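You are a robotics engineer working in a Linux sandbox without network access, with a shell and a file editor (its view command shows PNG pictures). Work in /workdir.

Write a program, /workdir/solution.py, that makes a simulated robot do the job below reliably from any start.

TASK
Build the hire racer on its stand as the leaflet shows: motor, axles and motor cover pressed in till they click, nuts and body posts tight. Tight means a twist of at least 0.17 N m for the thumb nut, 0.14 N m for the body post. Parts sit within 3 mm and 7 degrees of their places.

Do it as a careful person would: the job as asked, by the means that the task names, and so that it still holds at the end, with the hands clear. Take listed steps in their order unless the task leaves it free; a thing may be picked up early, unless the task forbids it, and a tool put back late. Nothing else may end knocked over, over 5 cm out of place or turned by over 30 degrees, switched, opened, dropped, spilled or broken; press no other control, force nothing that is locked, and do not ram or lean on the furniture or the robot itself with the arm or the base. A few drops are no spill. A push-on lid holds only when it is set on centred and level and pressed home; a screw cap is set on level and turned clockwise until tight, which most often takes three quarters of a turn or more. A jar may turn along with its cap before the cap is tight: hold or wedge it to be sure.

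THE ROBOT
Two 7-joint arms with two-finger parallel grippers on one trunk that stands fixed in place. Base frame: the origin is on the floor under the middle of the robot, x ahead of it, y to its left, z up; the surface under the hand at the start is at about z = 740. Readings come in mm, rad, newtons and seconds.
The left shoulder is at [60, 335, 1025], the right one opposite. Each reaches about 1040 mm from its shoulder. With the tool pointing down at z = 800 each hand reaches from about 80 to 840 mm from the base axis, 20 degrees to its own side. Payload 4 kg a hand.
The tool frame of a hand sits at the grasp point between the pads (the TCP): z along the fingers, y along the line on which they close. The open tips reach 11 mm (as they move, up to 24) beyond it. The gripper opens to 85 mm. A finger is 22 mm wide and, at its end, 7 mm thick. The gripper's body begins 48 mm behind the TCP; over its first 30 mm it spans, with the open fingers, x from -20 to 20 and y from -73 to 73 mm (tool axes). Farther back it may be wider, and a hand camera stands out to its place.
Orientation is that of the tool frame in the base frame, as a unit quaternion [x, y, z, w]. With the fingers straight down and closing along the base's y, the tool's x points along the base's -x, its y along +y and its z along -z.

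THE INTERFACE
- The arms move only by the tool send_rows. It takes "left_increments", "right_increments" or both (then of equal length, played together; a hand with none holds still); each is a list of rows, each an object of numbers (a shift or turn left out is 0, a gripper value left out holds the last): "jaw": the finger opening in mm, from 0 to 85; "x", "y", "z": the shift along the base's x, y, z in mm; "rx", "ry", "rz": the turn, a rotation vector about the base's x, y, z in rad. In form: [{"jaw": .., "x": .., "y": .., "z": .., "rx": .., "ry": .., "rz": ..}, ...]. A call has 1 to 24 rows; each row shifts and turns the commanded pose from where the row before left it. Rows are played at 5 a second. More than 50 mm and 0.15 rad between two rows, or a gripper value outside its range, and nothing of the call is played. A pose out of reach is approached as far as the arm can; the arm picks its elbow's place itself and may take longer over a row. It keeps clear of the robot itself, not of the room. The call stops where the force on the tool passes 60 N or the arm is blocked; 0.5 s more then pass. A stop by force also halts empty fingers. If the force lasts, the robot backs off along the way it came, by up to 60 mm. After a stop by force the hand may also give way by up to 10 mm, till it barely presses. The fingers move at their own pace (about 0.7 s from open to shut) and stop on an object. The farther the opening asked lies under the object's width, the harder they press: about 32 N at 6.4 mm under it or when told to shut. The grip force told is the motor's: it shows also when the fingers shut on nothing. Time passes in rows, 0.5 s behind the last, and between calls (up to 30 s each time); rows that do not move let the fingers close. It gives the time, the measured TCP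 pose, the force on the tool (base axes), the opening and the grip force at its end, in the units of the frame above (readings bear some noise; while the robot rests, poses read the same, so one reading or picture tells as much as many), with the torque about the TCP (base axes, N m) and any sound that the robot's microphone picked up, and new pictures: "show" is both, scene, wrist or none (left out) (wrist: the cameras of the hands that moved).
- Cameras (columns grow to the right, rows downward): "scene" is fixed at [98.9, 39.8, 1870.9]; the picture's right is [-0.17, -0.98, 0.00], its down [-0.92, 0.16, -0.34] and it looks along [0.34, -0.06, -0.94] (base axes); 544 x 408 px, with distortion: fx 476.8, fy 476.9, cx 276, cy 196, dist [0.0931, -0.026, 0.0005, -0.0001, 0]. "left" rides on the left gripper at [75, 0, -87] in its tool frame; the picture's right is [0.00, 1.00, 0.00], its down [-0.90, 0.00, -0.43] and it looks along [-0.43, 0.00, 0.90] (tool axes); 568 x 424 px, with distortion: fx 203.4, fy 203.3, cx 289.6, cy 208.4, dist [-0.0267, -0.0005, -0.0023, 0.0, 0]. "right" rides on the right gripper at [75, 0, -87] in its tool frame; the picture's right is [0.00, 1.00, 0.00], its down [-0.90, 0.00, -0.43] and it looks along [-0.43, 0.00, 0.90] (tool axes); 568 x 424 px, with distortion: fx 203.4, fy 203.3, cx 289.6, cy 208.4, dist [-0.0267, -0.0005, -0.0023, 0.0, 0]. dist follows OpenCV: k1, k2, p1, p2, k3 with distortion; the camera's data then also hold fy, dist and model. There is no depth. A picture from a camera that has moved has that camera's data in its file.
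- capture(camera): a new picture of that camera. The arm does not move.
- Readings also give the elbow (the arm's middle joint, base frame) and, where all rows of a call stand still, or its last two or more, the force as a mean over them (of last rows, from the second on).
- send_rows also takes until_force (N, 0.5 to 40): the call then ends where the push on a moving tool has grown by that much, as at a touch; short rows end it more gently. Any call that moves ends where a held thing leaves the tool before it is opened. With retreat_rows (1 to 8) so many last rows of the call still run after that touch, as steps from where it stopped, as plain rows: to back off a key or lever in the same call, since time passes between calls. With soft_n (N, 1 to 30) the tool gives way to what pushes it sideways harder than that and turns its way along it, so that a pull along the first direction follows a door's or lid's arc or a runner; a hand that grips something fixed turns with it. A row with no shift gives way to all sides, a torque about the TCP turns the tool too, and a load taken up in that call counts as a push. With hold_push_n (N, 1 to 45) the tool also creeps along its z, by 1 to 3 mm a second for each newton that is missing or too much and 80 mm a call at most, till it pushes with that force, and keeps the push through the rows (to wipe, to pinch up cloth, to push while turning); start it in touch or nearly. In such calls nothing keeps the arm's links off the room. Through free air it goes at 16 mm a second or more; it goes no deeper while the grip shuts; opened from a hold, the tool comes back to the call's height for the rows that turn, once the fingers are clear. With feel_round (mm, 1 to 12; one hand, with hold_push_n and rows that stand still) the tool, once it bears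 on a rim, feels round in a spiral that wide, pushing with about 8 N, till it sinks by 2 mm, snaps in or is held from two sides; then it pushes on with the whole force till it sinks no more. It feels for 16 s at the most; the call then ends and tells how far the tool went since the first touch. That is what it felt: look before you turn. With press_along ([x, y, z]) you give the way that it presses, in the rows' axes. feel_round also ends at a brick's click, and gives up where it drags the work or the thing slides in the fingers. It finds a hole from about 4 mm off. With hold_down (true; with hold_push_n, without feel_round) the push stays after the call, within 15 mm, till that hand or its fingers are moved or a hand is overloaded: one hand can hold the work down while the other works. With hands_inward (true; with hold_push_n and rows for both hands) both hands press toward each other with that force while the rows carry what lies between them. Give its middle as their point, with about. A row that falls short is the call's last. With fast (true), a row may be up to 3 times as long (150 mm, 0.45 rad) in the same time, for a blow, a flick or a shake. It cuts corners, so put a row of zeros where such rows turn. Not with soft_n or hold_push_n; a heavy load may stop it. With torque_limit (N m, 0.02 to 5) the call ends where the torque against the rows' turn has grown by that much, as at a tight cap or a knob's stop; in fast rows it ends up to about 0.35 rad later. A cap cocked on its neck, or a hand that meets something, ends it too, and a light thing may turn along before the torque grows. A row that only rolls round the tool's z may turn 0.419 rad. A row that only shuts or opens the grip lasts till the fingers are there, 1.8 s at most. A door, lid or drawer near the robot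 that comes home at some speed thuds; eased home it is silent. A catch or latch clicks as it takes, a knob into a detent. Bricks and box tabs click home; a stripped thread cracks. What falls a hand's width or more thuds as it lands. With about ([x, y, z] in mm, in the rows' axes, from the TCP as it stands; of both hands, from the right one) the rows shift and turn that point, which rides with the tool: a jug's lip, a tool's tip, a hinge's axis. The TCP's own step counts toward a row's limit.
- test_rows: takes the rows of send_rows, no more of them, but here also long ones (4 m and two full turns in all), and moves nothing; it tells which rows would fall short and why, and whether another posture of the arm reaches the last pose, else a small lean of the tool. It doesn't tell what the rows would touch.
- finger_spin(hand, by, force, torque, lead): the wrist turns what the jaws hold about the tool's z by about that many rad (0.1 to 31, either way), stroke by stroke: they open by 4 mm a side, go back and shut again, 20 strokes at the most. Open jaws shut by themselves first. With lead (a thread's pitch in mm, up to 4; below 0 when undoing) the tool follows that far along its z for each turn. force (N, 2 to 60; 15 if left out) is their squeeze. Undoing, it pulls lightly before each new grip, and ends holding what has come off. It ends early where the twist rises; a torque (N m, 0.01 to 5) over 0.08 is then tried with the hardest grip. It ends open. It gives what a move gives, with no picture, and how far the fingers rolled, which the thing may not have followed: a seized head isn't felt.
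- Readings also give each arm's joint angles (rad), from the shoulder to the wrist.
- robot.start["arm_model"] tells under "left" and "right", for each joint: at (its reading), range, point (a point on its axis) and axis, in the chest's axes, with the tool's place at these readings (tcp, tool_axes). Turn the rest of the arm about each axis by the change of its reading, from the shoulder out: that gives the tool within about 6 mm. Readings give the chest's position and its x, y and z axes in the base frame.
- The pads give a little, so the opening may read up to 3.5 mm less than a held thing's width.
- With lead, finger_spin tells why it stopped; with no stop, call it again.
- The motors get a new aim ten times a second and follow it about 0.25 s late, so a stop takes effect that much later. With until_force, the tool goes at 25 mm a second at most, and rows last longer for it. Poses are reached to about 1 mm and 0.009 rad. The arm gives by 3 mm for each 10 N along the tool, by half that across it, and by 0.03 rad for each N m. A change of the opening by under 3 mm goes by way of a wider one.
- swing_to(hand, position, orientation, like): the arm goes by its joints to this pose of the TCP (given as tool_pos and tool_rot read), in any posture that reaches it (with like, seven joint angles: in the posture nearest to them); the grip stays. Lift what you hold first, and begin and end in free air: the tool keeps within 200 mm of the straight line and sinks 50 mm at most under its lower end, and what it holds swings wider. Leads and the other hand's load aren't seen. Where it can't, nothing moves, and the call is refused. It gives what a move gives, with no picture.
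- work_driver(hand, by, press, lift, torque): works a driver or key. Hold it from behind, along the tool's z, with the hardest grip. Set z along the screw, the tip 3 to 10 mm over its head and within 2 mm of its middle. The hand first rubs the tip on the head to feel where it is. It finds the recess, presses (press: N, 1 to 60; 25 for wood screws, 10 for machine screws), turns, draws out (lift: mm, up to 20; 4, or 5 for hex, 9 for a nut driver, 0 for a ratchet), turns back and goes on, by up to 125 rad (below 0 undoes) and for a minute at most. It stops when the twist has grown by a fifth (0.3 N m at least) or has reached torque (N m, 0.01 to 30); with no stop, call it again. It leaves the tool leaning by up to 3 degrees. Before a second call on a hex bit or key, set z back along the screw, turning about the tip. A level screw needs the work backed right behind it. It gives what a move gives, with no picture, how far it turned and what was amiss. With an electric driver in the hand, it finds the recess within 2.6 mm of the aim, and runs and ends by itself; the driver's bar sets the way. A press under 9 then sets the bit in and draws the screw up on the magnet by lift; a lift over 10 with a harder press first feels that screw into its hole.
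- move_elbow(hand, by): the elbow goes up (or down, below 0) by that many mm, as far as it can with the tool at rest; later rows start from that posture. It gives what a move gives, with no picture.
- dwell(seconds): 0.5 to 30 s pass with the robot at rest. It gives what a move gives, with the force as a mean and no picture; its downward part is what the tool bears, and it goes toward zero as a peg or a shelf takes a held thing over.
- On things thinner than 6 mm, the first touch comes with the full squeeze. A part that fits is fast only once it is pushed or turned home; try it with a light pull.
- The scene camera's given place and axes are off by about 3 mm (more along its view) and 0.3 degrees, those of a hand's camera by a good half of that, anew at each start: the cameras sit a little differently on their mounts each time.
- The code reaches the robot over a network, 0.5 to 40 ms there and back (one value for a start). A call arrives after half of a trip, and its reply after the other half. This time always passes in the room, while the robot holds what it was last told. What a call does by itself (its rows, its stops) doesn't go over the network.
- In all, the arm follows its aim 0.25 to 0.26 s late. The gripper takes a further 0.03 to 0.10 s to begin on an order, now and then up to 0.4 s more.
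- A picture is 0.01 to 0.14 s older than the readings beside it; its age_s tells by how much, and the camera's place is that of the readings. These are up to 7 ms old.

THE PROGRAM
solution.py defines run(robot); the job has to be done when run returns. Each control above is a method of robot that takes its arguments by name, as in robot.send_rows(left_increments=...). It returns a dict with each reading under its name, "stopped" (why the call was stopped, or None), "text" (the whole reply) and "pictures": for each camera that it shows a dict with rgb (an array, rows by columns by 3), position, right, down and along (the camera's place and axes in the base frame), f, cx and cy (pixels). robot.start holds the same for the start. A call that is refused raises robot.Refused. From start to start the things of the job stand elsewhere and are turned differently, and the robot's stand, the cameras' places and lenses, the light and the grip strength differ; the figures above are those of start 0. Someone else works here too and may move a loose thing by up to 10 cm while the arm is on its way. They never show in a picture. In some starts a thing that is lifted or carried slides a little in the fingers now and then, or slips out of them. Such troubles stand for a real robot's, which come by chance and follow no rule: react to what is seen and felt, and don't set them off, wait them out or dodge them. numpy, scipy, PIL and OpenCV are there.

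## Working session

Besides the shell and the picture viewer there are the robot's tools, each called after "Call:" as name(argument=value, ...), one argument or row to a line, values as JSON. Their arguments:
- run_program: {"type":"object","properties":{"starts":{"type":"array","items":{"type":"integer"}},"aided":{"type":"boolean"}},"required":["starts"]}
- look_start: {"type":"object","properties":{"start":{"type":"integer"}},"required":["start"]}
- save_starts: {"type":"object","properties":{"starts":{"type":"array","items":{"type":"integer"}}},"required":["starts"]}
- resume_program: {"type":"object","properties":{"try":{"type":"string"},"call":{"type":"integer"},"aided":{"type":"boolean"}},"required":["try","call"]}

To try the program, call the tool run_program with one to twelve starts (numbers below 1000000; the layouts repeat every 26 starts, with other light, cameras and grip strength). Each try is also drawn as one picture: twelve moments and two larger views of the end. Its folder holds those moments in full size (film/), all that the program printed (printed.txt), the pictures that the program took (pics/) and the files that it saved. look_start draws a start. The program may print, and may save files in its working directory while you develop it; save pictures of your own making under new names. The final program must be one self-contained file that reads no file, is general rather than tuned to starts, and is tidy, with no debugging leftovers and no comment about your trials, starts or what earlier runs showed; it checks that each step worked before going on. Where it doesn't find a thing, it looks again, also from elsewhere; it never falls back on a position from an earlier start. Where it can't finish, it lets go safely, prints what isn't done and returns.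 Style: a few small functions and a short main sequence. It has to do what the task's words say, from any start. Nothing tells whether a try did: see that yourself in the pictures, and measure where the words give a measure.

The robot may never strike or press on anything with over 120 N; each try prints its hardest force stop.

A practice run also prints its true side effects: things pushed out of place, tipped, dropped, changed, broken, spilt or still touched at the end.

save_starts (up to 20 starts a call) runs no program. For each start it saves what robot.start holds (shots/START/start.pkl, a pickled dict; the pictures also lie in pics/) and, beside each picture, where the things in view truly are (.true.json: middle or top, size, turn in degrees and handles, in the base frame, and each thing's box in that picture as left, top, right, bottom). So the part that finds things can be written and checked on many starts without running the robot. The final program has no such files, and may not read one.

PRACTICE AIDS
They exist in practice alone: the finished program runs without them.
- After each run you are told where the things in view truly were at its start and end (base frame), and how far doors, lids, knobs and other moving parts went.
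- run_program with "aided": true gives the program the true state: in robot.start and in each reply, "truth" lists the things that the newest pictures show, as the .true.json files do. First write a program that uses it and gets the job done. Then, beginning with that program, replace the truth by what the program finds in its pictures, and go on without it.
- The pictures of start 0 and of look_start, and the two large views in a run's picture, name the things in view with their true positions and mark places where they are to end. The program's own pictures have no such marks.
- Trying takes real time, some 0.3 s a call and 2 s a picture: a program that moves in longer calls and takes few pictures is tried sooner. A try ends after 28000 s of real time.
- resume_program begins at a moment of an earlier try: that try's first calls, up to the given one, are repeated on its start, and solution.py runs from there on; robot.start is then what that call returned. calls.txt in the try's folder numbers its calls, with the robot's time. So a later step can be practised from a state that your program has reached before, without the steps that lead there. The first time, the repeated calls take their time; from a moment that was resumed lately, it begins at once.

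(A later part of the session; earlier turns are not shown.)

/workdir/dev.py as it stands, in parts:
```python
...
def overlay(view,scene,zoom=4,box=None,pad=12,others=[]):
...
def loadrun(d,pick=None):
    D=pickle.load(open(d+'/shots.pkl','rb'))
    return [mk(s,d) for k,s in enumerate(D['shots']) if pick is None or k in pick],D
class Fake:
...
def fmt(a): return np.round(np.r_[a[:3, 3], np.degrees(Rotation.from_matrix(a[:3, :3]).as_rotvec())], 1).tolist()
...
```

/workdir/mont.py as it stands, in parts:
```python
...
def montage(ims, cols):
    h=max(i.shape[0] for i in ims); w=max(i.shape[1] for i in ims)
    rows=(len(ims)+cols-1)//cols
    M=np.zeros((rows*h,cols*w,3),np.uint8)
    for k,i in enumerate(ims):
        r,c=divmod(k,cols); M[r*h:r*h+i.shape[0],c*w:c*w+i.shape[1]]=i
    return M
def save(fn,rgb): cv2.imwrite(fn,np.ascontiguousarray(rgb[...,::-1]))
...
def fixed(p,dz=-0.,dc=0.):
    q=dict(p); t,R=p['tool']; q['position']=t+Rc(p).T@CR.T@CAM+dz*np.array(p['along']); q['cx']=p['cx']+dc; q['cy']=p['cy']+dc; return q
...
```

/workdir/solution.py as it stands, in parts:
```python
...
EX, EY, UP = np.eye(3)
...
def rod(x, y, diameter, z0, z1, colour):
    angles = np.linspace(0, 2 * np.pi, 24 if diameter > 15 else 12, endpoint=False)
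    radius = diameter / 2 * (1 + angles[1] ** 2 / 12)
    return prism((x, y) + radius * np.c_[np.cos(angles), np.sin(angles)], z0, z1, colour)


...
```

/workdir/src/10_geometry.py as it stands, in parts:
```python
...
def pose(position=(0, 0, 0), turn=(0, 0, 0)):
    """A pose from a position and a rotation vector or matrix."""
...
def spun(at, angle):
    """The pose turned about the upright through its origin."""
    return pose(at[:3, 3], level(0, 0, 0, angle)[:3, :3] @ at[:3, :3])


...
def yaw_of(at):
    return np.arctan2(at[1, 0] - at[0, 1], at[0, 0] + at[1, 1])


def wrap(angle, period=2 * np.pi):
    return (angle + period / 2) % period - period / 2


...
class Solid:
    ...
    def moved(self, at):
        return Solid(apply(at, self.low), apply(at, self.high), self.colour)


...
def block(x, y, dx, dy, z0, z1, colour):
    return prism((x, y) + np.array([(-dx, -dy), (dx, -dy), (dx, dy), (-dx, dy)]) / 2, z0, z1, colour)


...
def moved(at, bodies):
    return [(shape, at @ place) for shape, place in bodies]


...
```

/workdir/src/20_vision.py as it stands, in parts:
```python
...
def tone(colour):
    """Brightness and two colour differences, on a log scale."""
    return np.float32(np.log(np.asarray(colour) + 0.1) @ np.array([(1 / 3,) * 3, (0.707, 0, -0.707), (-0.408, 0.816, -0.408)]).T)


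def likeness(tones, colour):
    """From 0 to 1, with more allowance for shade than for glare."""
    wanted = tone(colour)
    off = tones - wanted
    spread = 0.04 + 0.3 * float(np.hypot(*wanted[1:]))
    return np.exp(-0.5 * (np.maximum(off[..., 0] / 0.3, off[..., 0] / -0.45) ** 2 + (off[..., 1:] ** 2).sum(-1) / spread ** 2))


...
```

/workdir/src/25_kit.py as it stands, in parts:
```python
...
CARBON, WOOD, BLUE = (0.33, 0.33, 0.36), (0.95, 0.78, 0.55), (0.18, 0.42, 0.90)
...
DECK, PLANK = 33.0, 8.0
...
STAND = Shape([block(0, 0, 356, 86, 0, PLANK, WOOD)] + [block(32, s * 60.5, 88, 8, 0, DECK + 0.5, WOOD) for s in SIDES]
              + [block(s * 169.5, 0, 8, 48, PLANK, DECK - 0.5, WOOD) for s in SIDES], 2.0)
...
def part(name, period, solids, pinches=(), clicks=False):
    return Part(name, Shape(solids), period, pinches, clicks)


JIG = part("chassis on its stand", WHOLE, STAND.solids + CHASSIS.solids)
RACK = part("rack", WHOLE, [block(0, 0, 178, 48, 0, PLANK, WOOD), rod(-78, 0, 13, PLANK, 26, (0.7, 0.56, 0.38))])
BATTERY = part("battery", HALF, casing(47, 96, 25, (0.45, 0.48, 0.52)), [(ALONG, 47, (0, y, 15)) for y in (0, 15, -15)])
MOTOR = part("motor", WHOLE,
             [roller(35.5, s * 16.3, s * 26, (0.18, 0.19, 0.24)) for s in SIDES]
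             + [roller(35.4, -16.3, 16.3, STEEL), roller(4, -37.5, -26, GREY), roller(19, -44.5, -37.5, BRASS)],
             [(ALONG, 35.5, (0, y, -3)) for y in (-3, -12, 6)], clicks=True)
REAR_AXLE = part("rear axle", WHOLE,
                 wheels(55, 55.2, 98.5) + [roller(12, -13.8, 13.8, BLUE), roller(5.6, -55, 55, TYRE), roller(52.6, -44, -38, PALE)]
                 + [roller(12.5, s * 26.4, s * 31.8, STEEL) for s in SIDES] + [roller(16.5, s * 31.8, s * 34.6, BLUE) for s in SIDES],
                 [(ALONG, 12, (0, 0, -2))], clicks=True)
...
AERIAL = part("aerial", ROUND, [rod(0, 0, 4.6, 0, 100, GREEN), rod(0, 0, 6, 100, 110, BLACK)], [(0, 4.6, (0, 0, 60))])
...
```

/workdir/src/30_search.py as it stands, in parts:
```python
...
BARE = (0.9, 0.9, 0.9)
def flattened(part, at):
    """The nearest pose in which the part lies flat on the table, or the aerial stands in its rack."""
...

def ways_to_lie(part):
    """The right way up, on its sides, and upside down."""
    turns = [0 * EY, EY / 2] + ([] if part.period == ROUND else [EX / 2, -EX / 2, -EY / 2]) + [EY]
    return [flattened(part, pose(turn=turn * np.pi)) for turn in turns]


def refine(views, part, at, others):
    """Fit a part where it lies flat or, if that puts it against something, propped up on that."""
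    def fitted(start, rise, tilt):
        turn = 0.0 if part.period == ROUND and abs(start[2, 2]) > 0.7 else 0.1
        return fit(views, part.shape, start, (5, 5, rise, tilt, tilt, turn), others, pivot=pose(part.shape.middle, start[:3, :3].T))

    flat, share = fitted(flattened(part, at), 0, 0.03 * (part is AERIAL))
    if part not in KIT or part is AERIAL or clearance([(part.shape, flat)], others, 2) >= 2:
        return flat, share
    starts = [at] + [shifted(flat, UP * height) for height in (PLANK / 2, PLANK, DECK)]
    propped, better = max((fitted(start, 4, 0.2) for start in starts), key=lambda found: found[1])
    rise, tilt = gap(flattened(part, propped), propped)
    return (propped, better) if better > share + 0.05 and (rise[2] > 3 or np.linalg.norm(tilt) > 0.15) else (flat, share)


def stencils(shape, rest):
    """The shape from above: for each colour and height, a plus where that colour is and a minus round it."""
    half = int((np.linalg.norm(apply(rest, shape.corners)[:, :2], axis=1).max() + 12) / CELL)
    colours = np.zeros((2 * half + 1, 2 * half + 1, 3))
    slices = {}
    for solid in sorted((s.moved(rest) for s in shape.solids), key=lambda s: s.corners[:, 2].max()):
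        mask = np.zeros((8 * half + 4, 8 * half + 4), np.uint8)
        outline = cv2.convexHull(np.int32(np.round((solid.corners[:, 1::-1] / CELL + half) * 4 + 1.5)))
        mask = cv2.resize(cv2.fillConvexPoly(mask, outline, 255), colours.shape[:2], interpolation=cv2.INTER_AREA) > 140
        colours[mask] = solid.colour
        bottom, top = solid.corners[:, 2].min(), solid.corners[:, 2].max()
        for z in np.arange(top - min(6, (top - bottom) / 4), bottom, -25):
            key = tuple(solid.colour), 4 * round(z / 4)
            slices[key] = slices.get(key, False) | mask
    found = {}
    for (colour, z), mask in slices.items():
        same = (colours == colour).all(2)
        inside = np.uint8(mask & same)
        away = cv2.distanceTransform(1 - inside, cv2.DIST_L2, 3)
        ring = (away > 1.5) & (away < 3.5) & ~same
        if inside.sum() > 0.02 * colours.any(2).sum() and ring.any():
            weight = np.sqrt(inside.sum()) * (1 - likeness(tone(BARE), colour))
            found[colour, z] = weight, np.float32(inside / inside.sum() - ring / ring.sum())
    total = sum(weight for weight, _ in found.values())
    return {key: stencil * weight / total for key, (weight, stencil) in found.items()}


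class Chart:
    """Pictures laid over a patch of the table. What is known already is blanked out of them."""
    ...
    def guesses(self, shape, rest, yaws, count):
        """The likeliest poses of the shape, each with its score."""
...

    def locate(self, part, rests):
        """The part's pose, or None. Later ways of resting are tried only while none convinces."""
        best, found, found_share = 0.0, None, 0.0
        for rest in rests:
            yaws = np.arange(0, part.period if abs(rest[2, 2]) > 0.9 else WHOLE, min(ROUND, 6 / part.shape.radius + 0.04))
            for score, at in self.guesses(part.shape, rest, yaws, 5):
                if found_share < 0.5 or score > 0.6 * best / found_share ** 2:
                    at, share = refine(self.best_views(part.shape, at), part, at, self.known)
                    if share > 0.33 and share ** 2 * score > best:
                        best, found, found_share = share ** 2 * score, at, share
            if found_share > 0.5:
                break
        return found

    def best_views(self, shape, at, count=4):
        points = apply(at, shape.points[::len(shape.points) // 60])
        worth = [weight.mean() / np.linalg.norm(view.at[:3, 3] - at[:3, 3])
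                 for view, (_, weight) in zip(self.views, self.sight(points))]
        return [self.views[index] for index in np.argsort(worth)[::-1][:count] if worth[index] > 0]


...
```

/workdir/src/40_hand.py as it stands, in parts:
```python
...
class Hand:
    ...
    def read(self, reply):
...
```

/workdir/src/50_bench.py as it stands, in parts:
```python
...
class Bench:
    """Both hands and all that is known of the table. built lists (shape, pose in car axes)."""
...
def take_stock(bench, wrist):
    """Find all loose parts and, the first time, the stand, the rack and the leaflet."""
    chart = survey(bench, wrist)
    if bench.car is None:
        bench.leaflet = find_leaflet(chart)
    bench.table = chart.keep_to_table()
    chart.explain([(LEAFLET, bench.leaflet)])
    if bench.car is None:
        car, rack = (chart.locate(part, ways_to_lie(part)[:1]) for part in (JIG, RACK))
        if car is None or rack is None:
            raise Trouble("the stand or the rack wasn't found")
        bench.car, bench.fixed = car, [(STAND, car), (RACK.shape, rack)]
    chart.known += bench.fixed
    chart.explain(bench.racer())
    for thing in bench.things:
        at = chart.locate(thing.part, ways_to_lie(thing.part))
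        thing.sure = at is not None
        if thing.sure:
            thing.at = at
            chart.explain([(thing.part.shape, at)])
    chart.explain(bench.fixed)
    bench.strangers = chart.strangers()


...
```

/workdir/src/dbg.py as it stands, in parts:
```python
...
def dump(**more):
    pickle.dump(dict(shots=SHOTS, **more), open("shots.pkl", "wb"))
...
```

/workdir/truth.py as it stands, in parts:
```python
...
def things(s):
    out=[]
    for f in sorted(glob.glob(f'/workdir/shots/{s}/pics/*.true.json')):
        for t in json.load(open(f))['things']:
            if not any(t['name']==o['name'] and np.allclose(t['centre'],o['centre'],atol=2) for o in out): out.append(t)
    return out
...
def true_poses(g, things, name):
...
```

View /workdir/start0/pics/000_scene.png

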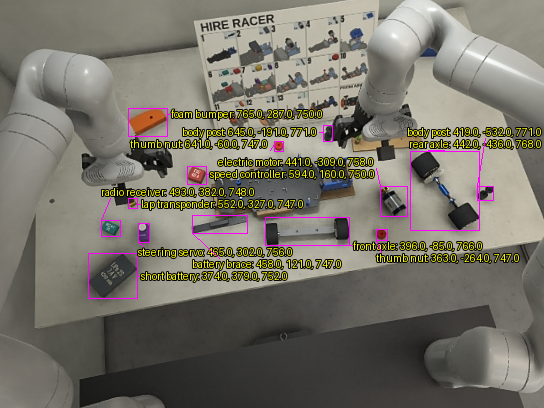

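```bash
cd /workdir && python3 - <<'E'
from truth import *
for t in things(0): print(t)
print()
for s in range(26):
    T=things(s)
    print(s,[(t['name'][:8],[round(c) for c in t['centre']],[round(c) for c in t['foot_top_z']],t['yaw']) for t in T if t['name'] in('aerial tube','electric motor') or 'rack' in t['name']])
E
ls runs/014_start0 runs/014_start0/pics | head -30; head -c 1500 runs/014_start0/calls.txt
```

```text
{'name': 'short battery', 'centre': [374.0, 379.0, 752.0], 'size': [47.0, 96.0, 25.0], 'yaw': -146.0, 'tilt': 0, 'foot_top_z': [740.0, 765.0], 'box': [342, 46, 417, 117]}
{'name': 'steering servo', 'centre': [465.0, 302.0, 756.0], 'size': [20.0, 40.0, 32.0], 'yaw': -95.0, 'tilt': 0, 'foot_top_z': [740.0, 772.0], 'box': [317, 131, 334, 158]}
{'name': 'speed controller', 'centre': [594.0, 160.0, 750.0], 'size': [36.0, 32.0, 20.0], 'yaw': -120.0, 'tilt': 0, 'foot_top_z': [740.0, 760.0], 'box': [239, 198, 262, 222]}
{'name': 'radio receiver', 'centre': [493.0, 382.0, 748.0], 'size': [34.0, 24.0, 16.0], 'yaw': 56.0, 'tilt': 0, 'foot_top_z': [740.0, 756.0], 'box': [355, 148, 380, 171]}
{'name': 'lap transponder', 'centre': [552.0, 327.0, 747.0], 'size': [21.0, 16.0, 15.0], 'yaw': -158.0, 'tilt': 0, 'foot_top_z': [740.0, 755.0], 'box': [329, 183, 340, 197]}
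{'name': 'battery brace', 'centre': [458.0, 121.0, 747.0], 'size': [136.0, 18.0, 14.0], 'yaw': 93.0, 'tilt': 0, 'foot_top_z': [740.0, 754.0], 'box': [184, 132, 261, 147]}
{'name': 'foam bumper', 'centre': [765.0, 287.0, 750.0], 'size': [128.0, 42.0, 20.0], 'yaw': 112.0, 'tilt': 0, 'foot_top_z': [740.0, 760.0], 'box': [281, 257, 336, 287]}
{'name': 'aerial tube', 'centre': [617.0, -264.0, 803.0], 'size': [7.0, 7.0, 110.0], 'yaw': -95.0, 'tilt': 2, 'foot_top_z': [748.0, 858.0], 'box': [-5, 220, 52, 252]}
{'name': 'electric motor', 'centre': [441.0, -309.0, 758.0], 'size': [36.0, 71.0, 36.0], 'yaw': -68.0, 'tilt': 11, 'foot_top_z': [736.0, 779.0], 'box': [-24, 109, 10, 155]}
{'name': 'rear axle', 'centre': [442.0, -436.0, 768.0], 'size': [56.0, 200.0, 56.0], 'yaw': -70.0, 'tilt': 7, 'foot_top_z': [736.0, 799.0], 'box': [-24, 168, -14, 185]}
{'name': 'front axle', 'centre': [396.0, -85.0, 766.0], 'size': [52.0, 196.0, 52.0], 'yaw': -5.0, 'tilt': 8, 'foot_top_z': [737.0, 795.0], 'box': [8, 74, 157, 128]}
{'name': 'motor cover', 'centre': [776.0, -408.0, 748.0], 'size': [62.0, 71.0, 16.0], 'yaw': -103.0, 'tilt': 0, 'foot_top_z': [740.0, 756.0], 'box': [23, 258, 42, 277]}
{'name': 'thumb nut', 'centre': [641.0, -60.0, 747.0], 'size': [24.0, 24.0, 14.0], 'yaw': 57.0, 'tilt': 0, 'foot_top_z': [740.0, 754.0], 'box': [145, 223, 158, 235]}
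{'name': 'thumb nut', 'centre': [363.0, -264.0, 747.0], 'size': [24.0, 24.0, 14.0], 'yaw': -59.0, 'tilt': 0, 'foot_top_z': [740.0, 754.0], 'box': [-20, 75, 1, 93]}
{'name': 'body post', 'centre': [419.0, -532.0, 771.0], 'size': [20.0, 20.0, 62.0], 'yaw': -1.0, 'tilt': 0, 'foot_top_z': [740.0, 802.0]}
{'name': 'body post', 'centre': [645.0, -191.0, 771.0], 'size': [20.0, 20.0, 62.0], 'yaw': 74.0, 'tilt': 0, 'foot_top_z': [740.0, 802.0], 'box': [70, 223, 102, 246]}

0 [('aerial t', [617, -264, 803], [748, 858], -95.0), ('electric', [441, -309, 758], [736, 779], -68.0)]
1 [('aerial t', [650, -184, 803], [748, 858], -91.0), ('electric', [454, -208, 758], [736, 779], -88.0)]
2 [('aerial t', [568, -177, 803], [748, 858], -92.0), ('electric', [305, -188, 758], [736, 779], -77.0)]
3 [('aerial t', [679, -210, 803], [748, 858], -104.0), ('electric', [458, -230, 758], [736, 779], -64.0)]
4 [('aerial t', [673, -235, 803], [748, 858], -95.0), ('electric', [455, -246, 758], [736, 779], -121.0)]
5 [('aerial t', [675, -287, 803], [748, 858], -89.0), ('electric', [577, -280, 758], [736, 779], -67.0)]
6 [('aerial t', [721, -248, 803], [748, 858], -87.0), ('electric', [473, -268, 758], [736, 779], -93.0)]
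7 [('aerial t', [668, -334, 803], [748, 858], -93.0), ('electric', [523, -342, 758], [736, 779], -61.0)]
8 [('aerial t', [618, -209, 803], [748, 858], -89.0), ('electric', [489, -256, 758], [736, 779], -78.0)]
9 [('aerial t', [657, -381, 803], [748, 858], -83.0), ('electric', [470, -366, 758], [736, 779], -77.0)]
10 [('aerial t', [509, -353, 803], [748, 858], -98.0), ('electric', [334, -329, 758], [736, 779], -90.0)]
11 [('aerial t', [702, -327, 803], [748, 858], -107.0), ('electric', [488, -335, 758], [736, 779], -96.0)]
12 [('aerial t', [709, -293, 803], [748, 858], -90.0), ('electric', [615, -337, 758], [736, 779], -64.0)]
13 [('aerial t', [559, -243, 803], [748, 858], -90.0), ('electric', [307, -284, 758], [736, 779], -80.0)]
14 [('aerial t', [709, -343, 803], [748, 858], -90.0), ('electric', [498, -381, 758], [736, 779], -112.0)]
15 [('aerial t', [609, -193, 803], [748, 858], -90.0), ('electric', [428, -225, 758], [736, 779], -97.0)]
16 [('aerial t', [624, -292, 803], [748, 858], -82.0), ('electric', [376, -400, 758], [736, 779], -100.0)]
17 [('aerial t', [620, -69, 803], [748, 858], -105.0), ('electric', [299, -146, 758], [736, 779], -89.0)]
18 [('aerial t', [623, -318, 803], [748, 858], -79.0), ('electric', [433, -353, 758], [736, 779], -107.0)]
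19 [('aerial t', [559, -193, 803], [748, 858], -90.0), ('electric', [351, -252, 758], [736, 779], -99.0)]
20 [('aerial t', [592, -201, 803], [748, 858], -86.0), ('electric', [467, -249, 758], [736, 779], -73.0)]
21 [('aerial t', [609, -243, 803], [748, 858], -90.0), ('electric', [425, -258, 758], [736, 779], -67.0)]
22 [('aerial t', [528, -334, 803], [748, 858], -96.0), ('electric', [354, -266, 758], [736, 779], -64.0)]
23 [('aerial t', [609, -173, 803], [748, 858], -90.0), ('electric', [403, -239, 758], [736, 779], -59.0)]
24 [('aerial t', [740, -177, 803], [748, 858], -92.0), ('electric', [459, -202, 758], [736, 779], -94.0)]
25 [('aerial t', [634, -135, 803], [748, 858], -88.0), ('electric', [528, -244, 758], [736, 779], -66.0)]
runs/014_start0:
calls.txt
film
film.png
log.txt
pics
printed.txt
shots.pkl
solution.py

runs/014_start0/pics:
349_right.json
349_right.png
355_right.json
355_right.png
362_right.json
362_right.png
374_right.json
374_right.png
379_right.json
379_right.png
385_right.json
385_right.png
390_right.json
390_right.png
393_right.json
393_right.png
399_right.json
399_right.png
404_right.json
1 3.0 s send_rows
2 4.0 s send_rows
3 5.4 s send_rows
4 7.5 s send_rows
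5 7.5 s capture
6 10.9 s send_rows
7 10.9 s capture
8 14.6 s send_rows
9 14.7 s capture
10 18.2 s send_rows
11 18.2 s capture
12 19.9 s send_rows
13 25.1 s send_rows
14 26.0 s send_rows
15 28.5 s send_rows
16 31.5 s send_rows
17 31.5 s capture
18 34.9 s send_rows
19 34.9 s capture
20 38.7 s send_rows
21 38.7 s capture
22 42.2 s send_rows
23 42.2 s capture
24 43.7 s send_rows
25 48.1 s send_rows
26 49.2 s send_rows
27 50.2 s send_rows
28 50.2 s capture
29 51.2 s send_rows
30 51.9 s send_rows
31 53.6 s send_rows
32 54.4 s send_rows
33 55.8 s send_rows
34 55.8 s capture
35 57.0 s send_rows
36 58.1 s send_rows
37 62.0 s send_rows
38 63.1 s send_rows
39 64.1 s send_rows
40 64.1 s capture
41 65.2 s send_rows
42 65.9 s send_rows
43 66.7 s send_rows
44 67.4 s send_rows
45 68.1 s send_rows
46 68.8 s send_rows
47 69.7 s send_rows
48 72.1 s send_rows
49 73.0 s send_rows
50 74.2 s send_rows
51 75.5 s send_rows
52 75.5 s capture
53 76.8 s send_rows
54 80.2 s send_rows
55 81.1 s send_rows
56 83.7 s send_rows
57 84.9 s send_rows
58 85.8 s send_rows
59 85.8 s capture
60 86.8 s send_rows
61 87.5 s send_rows
62 89.3 s send_rows
63 90.0 s send_rows
64 90.7 s send_rows
65 91.8 s send_rows
66 91.9 s capture
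67 93.0 s send_rows
68 94.2 s send_rows
69 95.6 s send_rows
70 96.8 s send_rows
71 97.7 s send_rows
72 97.7 s capture
73 98.8 s send_rows
74 99.6 s send_rows
75 100.3 s send_rows
76 101.0 s send_rows
77 101.8 s send_rows
7
```

```bash
cd /workdir && python3 - <<'E'
import re
p='src/30_search.py'; s=open(p).read()
old=s[s.index('def ways_to_lie(part):'):s.index('def refine(')]
new='''def ways_to_lie(part):
    """The right way up, on its sides, and upside down, as far as these differ."""
    turns = [0 * EY, EY / 2, EX / 2, -EX / 2, -EY / 2, EY]
    if part in (MOTOR, REAR_AXLE):
        turns = [0 * EY, EX / 2, -EX / 2]
    elif part.period == ROUND:
        turns = [EY / 2] if part is AERIAL else [0 * EY, EY / 2, EY]
    return [flattened(part, pose(turn=turn * np.pi)) for turn in turns]


'''
s=s.replace(old,new)
old=s[s.index('    def locate(self, part, rests):'):s.index('    def best_views(')]
new='''    def candidates(self, part, rests, hints):
        """Lists of (score, pose) to try, one list after the other."""
        yield [(1.0, at) for at in hints]
        for rest in rests:
            yaws = np.arange(0, part.period if abs(rest[2, 2]) > 0.9 else WHOLE, min(ROUND, 6 / part.shape.radius + 0.04))
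            yield self.guesses(part.shape, rest, yaws, 5)

    def locate(self, part, rests, hints=()):
        """The part's pose, or None. It takes better proof that a part has fallen over than that it stands."""
        best, found, found_share = 0.0, None, 0.0
        for candidates in self.candidates(part, rests, hints):
            for score, at in candidates:
                if found_share < 0.5 or score > 0.6 * best / found_share ** 2:
                    at, share = refine(self.best_views(part.shape, at), part, at, self.known)
                    share -= 0.15 * (at[2, 2] < 0.7)
                    if share > 0.3 and share ** 2 * score > best:
                        best, found, found_share = share ** 2 * score, at, share
            if found_share > 0.5:
                break
        return found

'''
s=s.replace(old,new); open(p,'w').write(s)

p='src/25_kit.py'; s=open(p).read()
s=s.replace('''RACK = part("rack", WHOLE, [block(0, 0, 178, 48, 0, PLANK, WOOD), rod(-78, 0, 13, PLANK, 26, (0.7, 0.56, 0.38))])''',
'''SOCKET = pose((-78, 0, PLANK))
RACK = part("rack", WHOLE, [block(0, 0, 178, 48, 0, PLANK, WOOD), rod(0, 0, 13, 0, 18, (0.7, 0.56, 0.38)).moved(SOCKET)])''')
open(p,'w').write(s)

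p='src/50_bench.py'; s=open(p).read()
s=s.replace('''        bench.car, bench.fixed = car, [(STAND, car), (RACK.shape, rack)]
''','''        rack = max((rack, spun(rack, HALF)),
                   key=lambda at: refine(chart.best_views(AERIAL.shape, at @ SOCKET), AERIAL, at @ SOCKET, [(RACK.shape, at)])[1])
        bench.car, bench.fixed = car, [(STAND, car), (RACK.shape, rack)]
''')
s=s.replace('''        at = chart.locate(thing.part, ways_to_lie(thing.part))
        thing.sure''','''        at = chart.locate(thing.part, ways_to_lie(thing.part), [bench.fixed[1][1] @ SOCKET] * (thing.part is AERIAL))
        thing.sure''')
open(p,'w').write(s)
E
cat > t.py <<'E'
import dev
from dev import *
from truth import *
_ref=dev.refine; SH={}
def ref(views,part,at,others):
    r=_ref(views,part,at,others); SH[r[0].tobytes()]=r[1]; return r
dev.refine=ref
for s in map(int,sys.argv[1:]):
    V,D=loadrun(f'runs/009_start{s}'); T=things(s); t0=time.time()
    b=Bench(Fake(s)); dev.survey=lambda bench,w: Chart(V,(150,-750),(1000,750))
    take_stock(b,0); line=[]
    for t in b.things:
        tp=true_poses(globals(),T,t.part.name)
        if not t.sure: line.append(t.part.name+' MISSING'); continue
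        e=min((t.at[:3,3]-p[:3,3] for p in tp),key=np.linalg.norm); ey=np.degrees(wrap(yaw_of(t.at)-yaw_of(tp[0]),t.part.period)) if t.part.period>1 else 0
        if np.linalg.norm(e)>5 or abs(ey)>6 or t.at[2,2]<.995: line.append(f"{t.part.name} {e.round()} {ey:.0f} tilt {np.degrees(np.arccos(min(1,t.at[2,2]))):.0f}")
    print(s,round(time.time()-t0),' '.join(f"{100*SH[t.at.tobytes()]:.0f}" for t in b.things if t.sure),line,flush=True)
    pickle.dump(dict(car=b.car,leaflet=b.leaflet,rack=b.fixed[1][1],table=b.table.solids[0].low,strangers=[x.solids[0].low for x,_ in b.strangers]),open(f'v/bench{s}.pkl','wb'))
E
export OMP_NUM_THREADS=1; (python3 t.py 0 1 2 3 4 5 > v/o1.txt 2>&1 &  python3 t.py 6 7 8 9 10 11 > v/o2.txt 2>&1; wait); cat v/o1.txt v/o2.txt
```

```text
0 26 74 58 77 90 89 66 77 67 71 73 64 71 74 84 64 91 ['transponder [-3. -0.  0.] 12 tilt 0']
1 34 76 52 60 91 91 67 80 78 71 75 79 76 75 64 64 64 ['battery [-4. -2. 24.] -55 tilt 180', 'aerial [-8.  1.  0.] 0 tilt 4']
2 33 72 52 55 52 74 60 51 45 70 69 40 88 74 64 54 69 ['rear axle [-1. -1.  0.] -180 tilt 0', 'transponder [-1.  2.  0.] -12 tilt 0']
3 44 47 70 81 95 72 65 89 97 75 92 74 65 53 62 64 88 ['transponder [-3. -3.  0.] -86 tilt 0']
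4 46 62 46 93 83 65 59 57 72 79 76 68 85 70 59 61 54 ['transponder [0. 0. 0.] -6 tilt 0']
5 27 65 57 70 68 69 84 79 86 65 80 69 74 74 83 61 66 ['aerial [-6.  5.  0.] 0 tilt 5']
6 27 75 58 83 94 77 78 76 96 68 79 90 82 80 84 65 77 ['transponder [-1.  0.  0.] -13 tilt 0']
7 26 82 76 92 98 93 86 93 75 89 71 95 93 92 70 70 98 []
8 40 62 48 64 68 54 74 78 58 74 74 69 81 58 54 60 84 ['rear axle [ 2. -5.  0.] 1 tilt 0', 'thumb nut [ 4. -4.  0.] 0 tilt 0', 'thumb nut [ 3. -5.  0.] 0 tilt 0', 'body post [ 2. -4.  3.] 0 tilt 1']
9 27 76 77 81 94 87 78 76 61 67 68 54 97 88 80 79 95 []
10 27 68 56 75 65 66 65 56 77 86 66 64 79 67 78 55 88 []
11 28 79 63 83 82 73 83 89 69 67 75 64 89 90 83 89 95 []
```

```bash
cd /workdir && cat > t2.py <<'E'
import dev
from dev import *
from truth import *
V,D=loadrun('runs/009_start1'); T=things(1)
tp=true_poses(globals(),T,'battery')[0]; print(fmt(tp))
c=Chart(V,(150,-750),(1000,750))
vs=c.best_views(BATTERY.shape,tp)
at,sh=refine(vs,BATTERY,tp,[]); print(fmt(at),sh)
for sc,g in c.guesses(BATTERY.shape,ways_to_lie(BATTERY)[0],np.arange(0,HALF,.15),5): print(sc,fmt(g),refine(c.best_views(BATTERY.shape,g),BATTERY,g,[])[1])
save('v/a.png',montage([overlay(v,[(BATTERY.shape,at)],zoom=300,pad=40) for v in vs],4))
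E
OMP_NUM_THREADS=1 python3 t2.py
```

```text
[588.0, 302.0, 740.0, -0.0, -0.0, -152.0]
[583.9, 299.5, 740.0, -0.0, -0.0, -151.9] 0.7706535141800247
0.21701896 [585.0, 324.0, 740.0, 0.0, 0.0, 68.8] 0.1905829596412556
0.21451579 [570.0, 306.0, 740.0, 0.0, 0.0, 8.6] 0.2673860911270983
0.21307257 [444.0, 201.0, 740.0, 0.0, 0.0, 128.9] 0.14695340501792115
0.21122524 [573.0, 336.0, 740.0, 0.0, 0.0, 120.3] 0.07934782608695652
0.20845783 [567.0, 324.0, 740.0, 0.0, 0.0, 163.3] 0.1400462962962963
```

View /workdir/v/a.png

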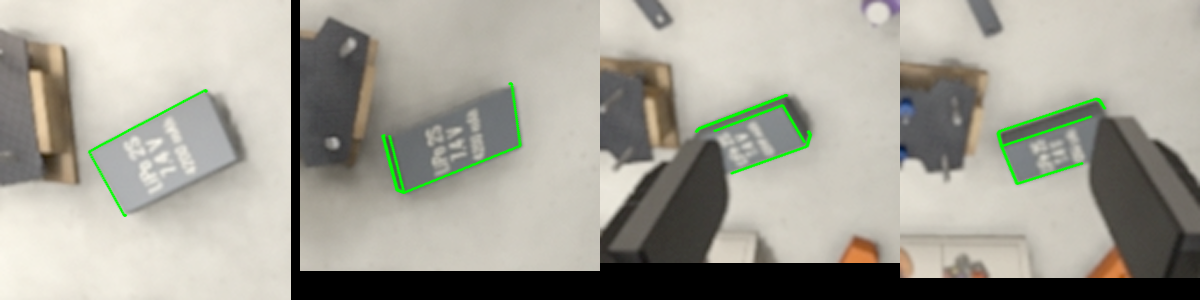

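```bash
cd /workdir && python3 - <<'E'
p='src/30_search.py'; s=open(p).read()
s=s.replace('''            weight = np.sqrt(inside.sum()) * (1 - likeness(tone(BARE), colour))
            found[colour, z] = weight, np.float32(inside / inside.sum() - ring / ring.sum())''','''            weight = np.sqrt(inside.sum()) * (1 - likeness(tone(BARE), colour))
            rim = inside * (cv2.distanceTransform(inside, cv2.DIST_L2, 3) < 3.5)
            found[colour, z] = weight, np.float32(rim / rim.sum() - ring / ring.sum())''')
s=s.replace("yield self.guesses(part.shape, rest, yaws, 5)","yield self.guesses(part.shape, rest, yaws, 8)")
open(p,'w').write(s)
p='src/25_kit.py'; s=open(p).read()
s=s.replace("(0.45, 0.48, 0.52)","(0.50, 0.52, 0.57)")
open(p,'w').write(s)
E
OMP_NUM_THREADS=1 python3 t2.py
export OMP_NUM_THREADS=1; (python3 t.py 0 1 2 3 4 5 > v/o1.txt 2>&1 &  python3 t.py 6 7 8 9 10 11 > v/o2.txt 2>&1; wait); cat v/o1.txt v/o2.txt
```

```text
[588.0, 302.0, 740.0, -0.0, -0.0, -152.0]
[583.9, 299.5, 740.0, -0.0, -0.0, -151.9] 0.7706535141800247
0.17339936 [588.0, 300.0, 740.0, 0.0, 0.0, 34.4] 0.7718865598027127
0.16750276 [210.0, -171.0, 740.0, 0.0, 0.0, 0.0] 0.0413625304136253
0.15526688 [408.0, 192.0, 740.0, 0.0, 0.0, 120.3] 0.18403247631935046
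0.1532129 [207.0, 195.0, 740.0, 0.0, 0.0, 0.0] 0.0328125
0.1505561 [207.0, 168.0, 740.0, 0.0, 0.0, 0.0] 0.025157232704402517
0 26 74 58 77 90 89 66 77 67 71 73 64 71 74 84 64 91 ['transponder [-3. -0.  0.] 12 tilt 0']
1 31 76 52 77 91 91 67 80 78 71 75 79 76 75 64 64 64 ['aerial [-8.  1.  0.] 0 tilt 4']
2 36 72 52 55 52 74 60 51 45 70 69 40 88 74 64 54 69 ['rear axle [-1. -1.  0.] -180 tilt 0', 'transponder [-1.  2.  0.] -12 tilt 0']
3 56 47 70 81 95 72 65 89 97 75 92 74 65 53 62 64 88 ['transponder [-3. -3.  0.] -86 tilt 0']
4 53 62 46 93 83 65 59 57 72 79 76 68 85 70 59 61 54 ['transponder [0. 0. 0.] -6 tilt 0']
5 28 65 57 70 68 69 84 79 88 65 80 69 74 74 83 61 66 ['aerial [-6.  5.  0.] 0 tilt 5']
6 27 75 58 83 94 77 78 76 96 68 79 90 82 80 84 65 77 ['transponder [-1.  0.  0.] -13 tilt 0']
7 26 82 76 92 98 93 86 93 75 89 71 95 93 92 70 70 98 []
8 47 62 48 64 68 54 74 78 58 74 74 69 81 58 54 60 84 ['rear axle [ 2. -5.  0.] 1 tilt 0', 'thumb nut [ 4. -4.  0.] 0 tilt 0', 'thumb nut [ 3. -5.  0.] 0 tilt 0', 'body post [ 2. -4.  3.] 0 tilt 1']
9 26 76 77 81 94 87 78 76 61 67 68 54 97 88 80 79 95 []
10 27 68 56 75 65 66 65 56 77 86 66 64 79 67 78 55 88 []
11 27 79 63 83 82 73 83 89 70 67 75 64 89 90 83 89 95 []
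```

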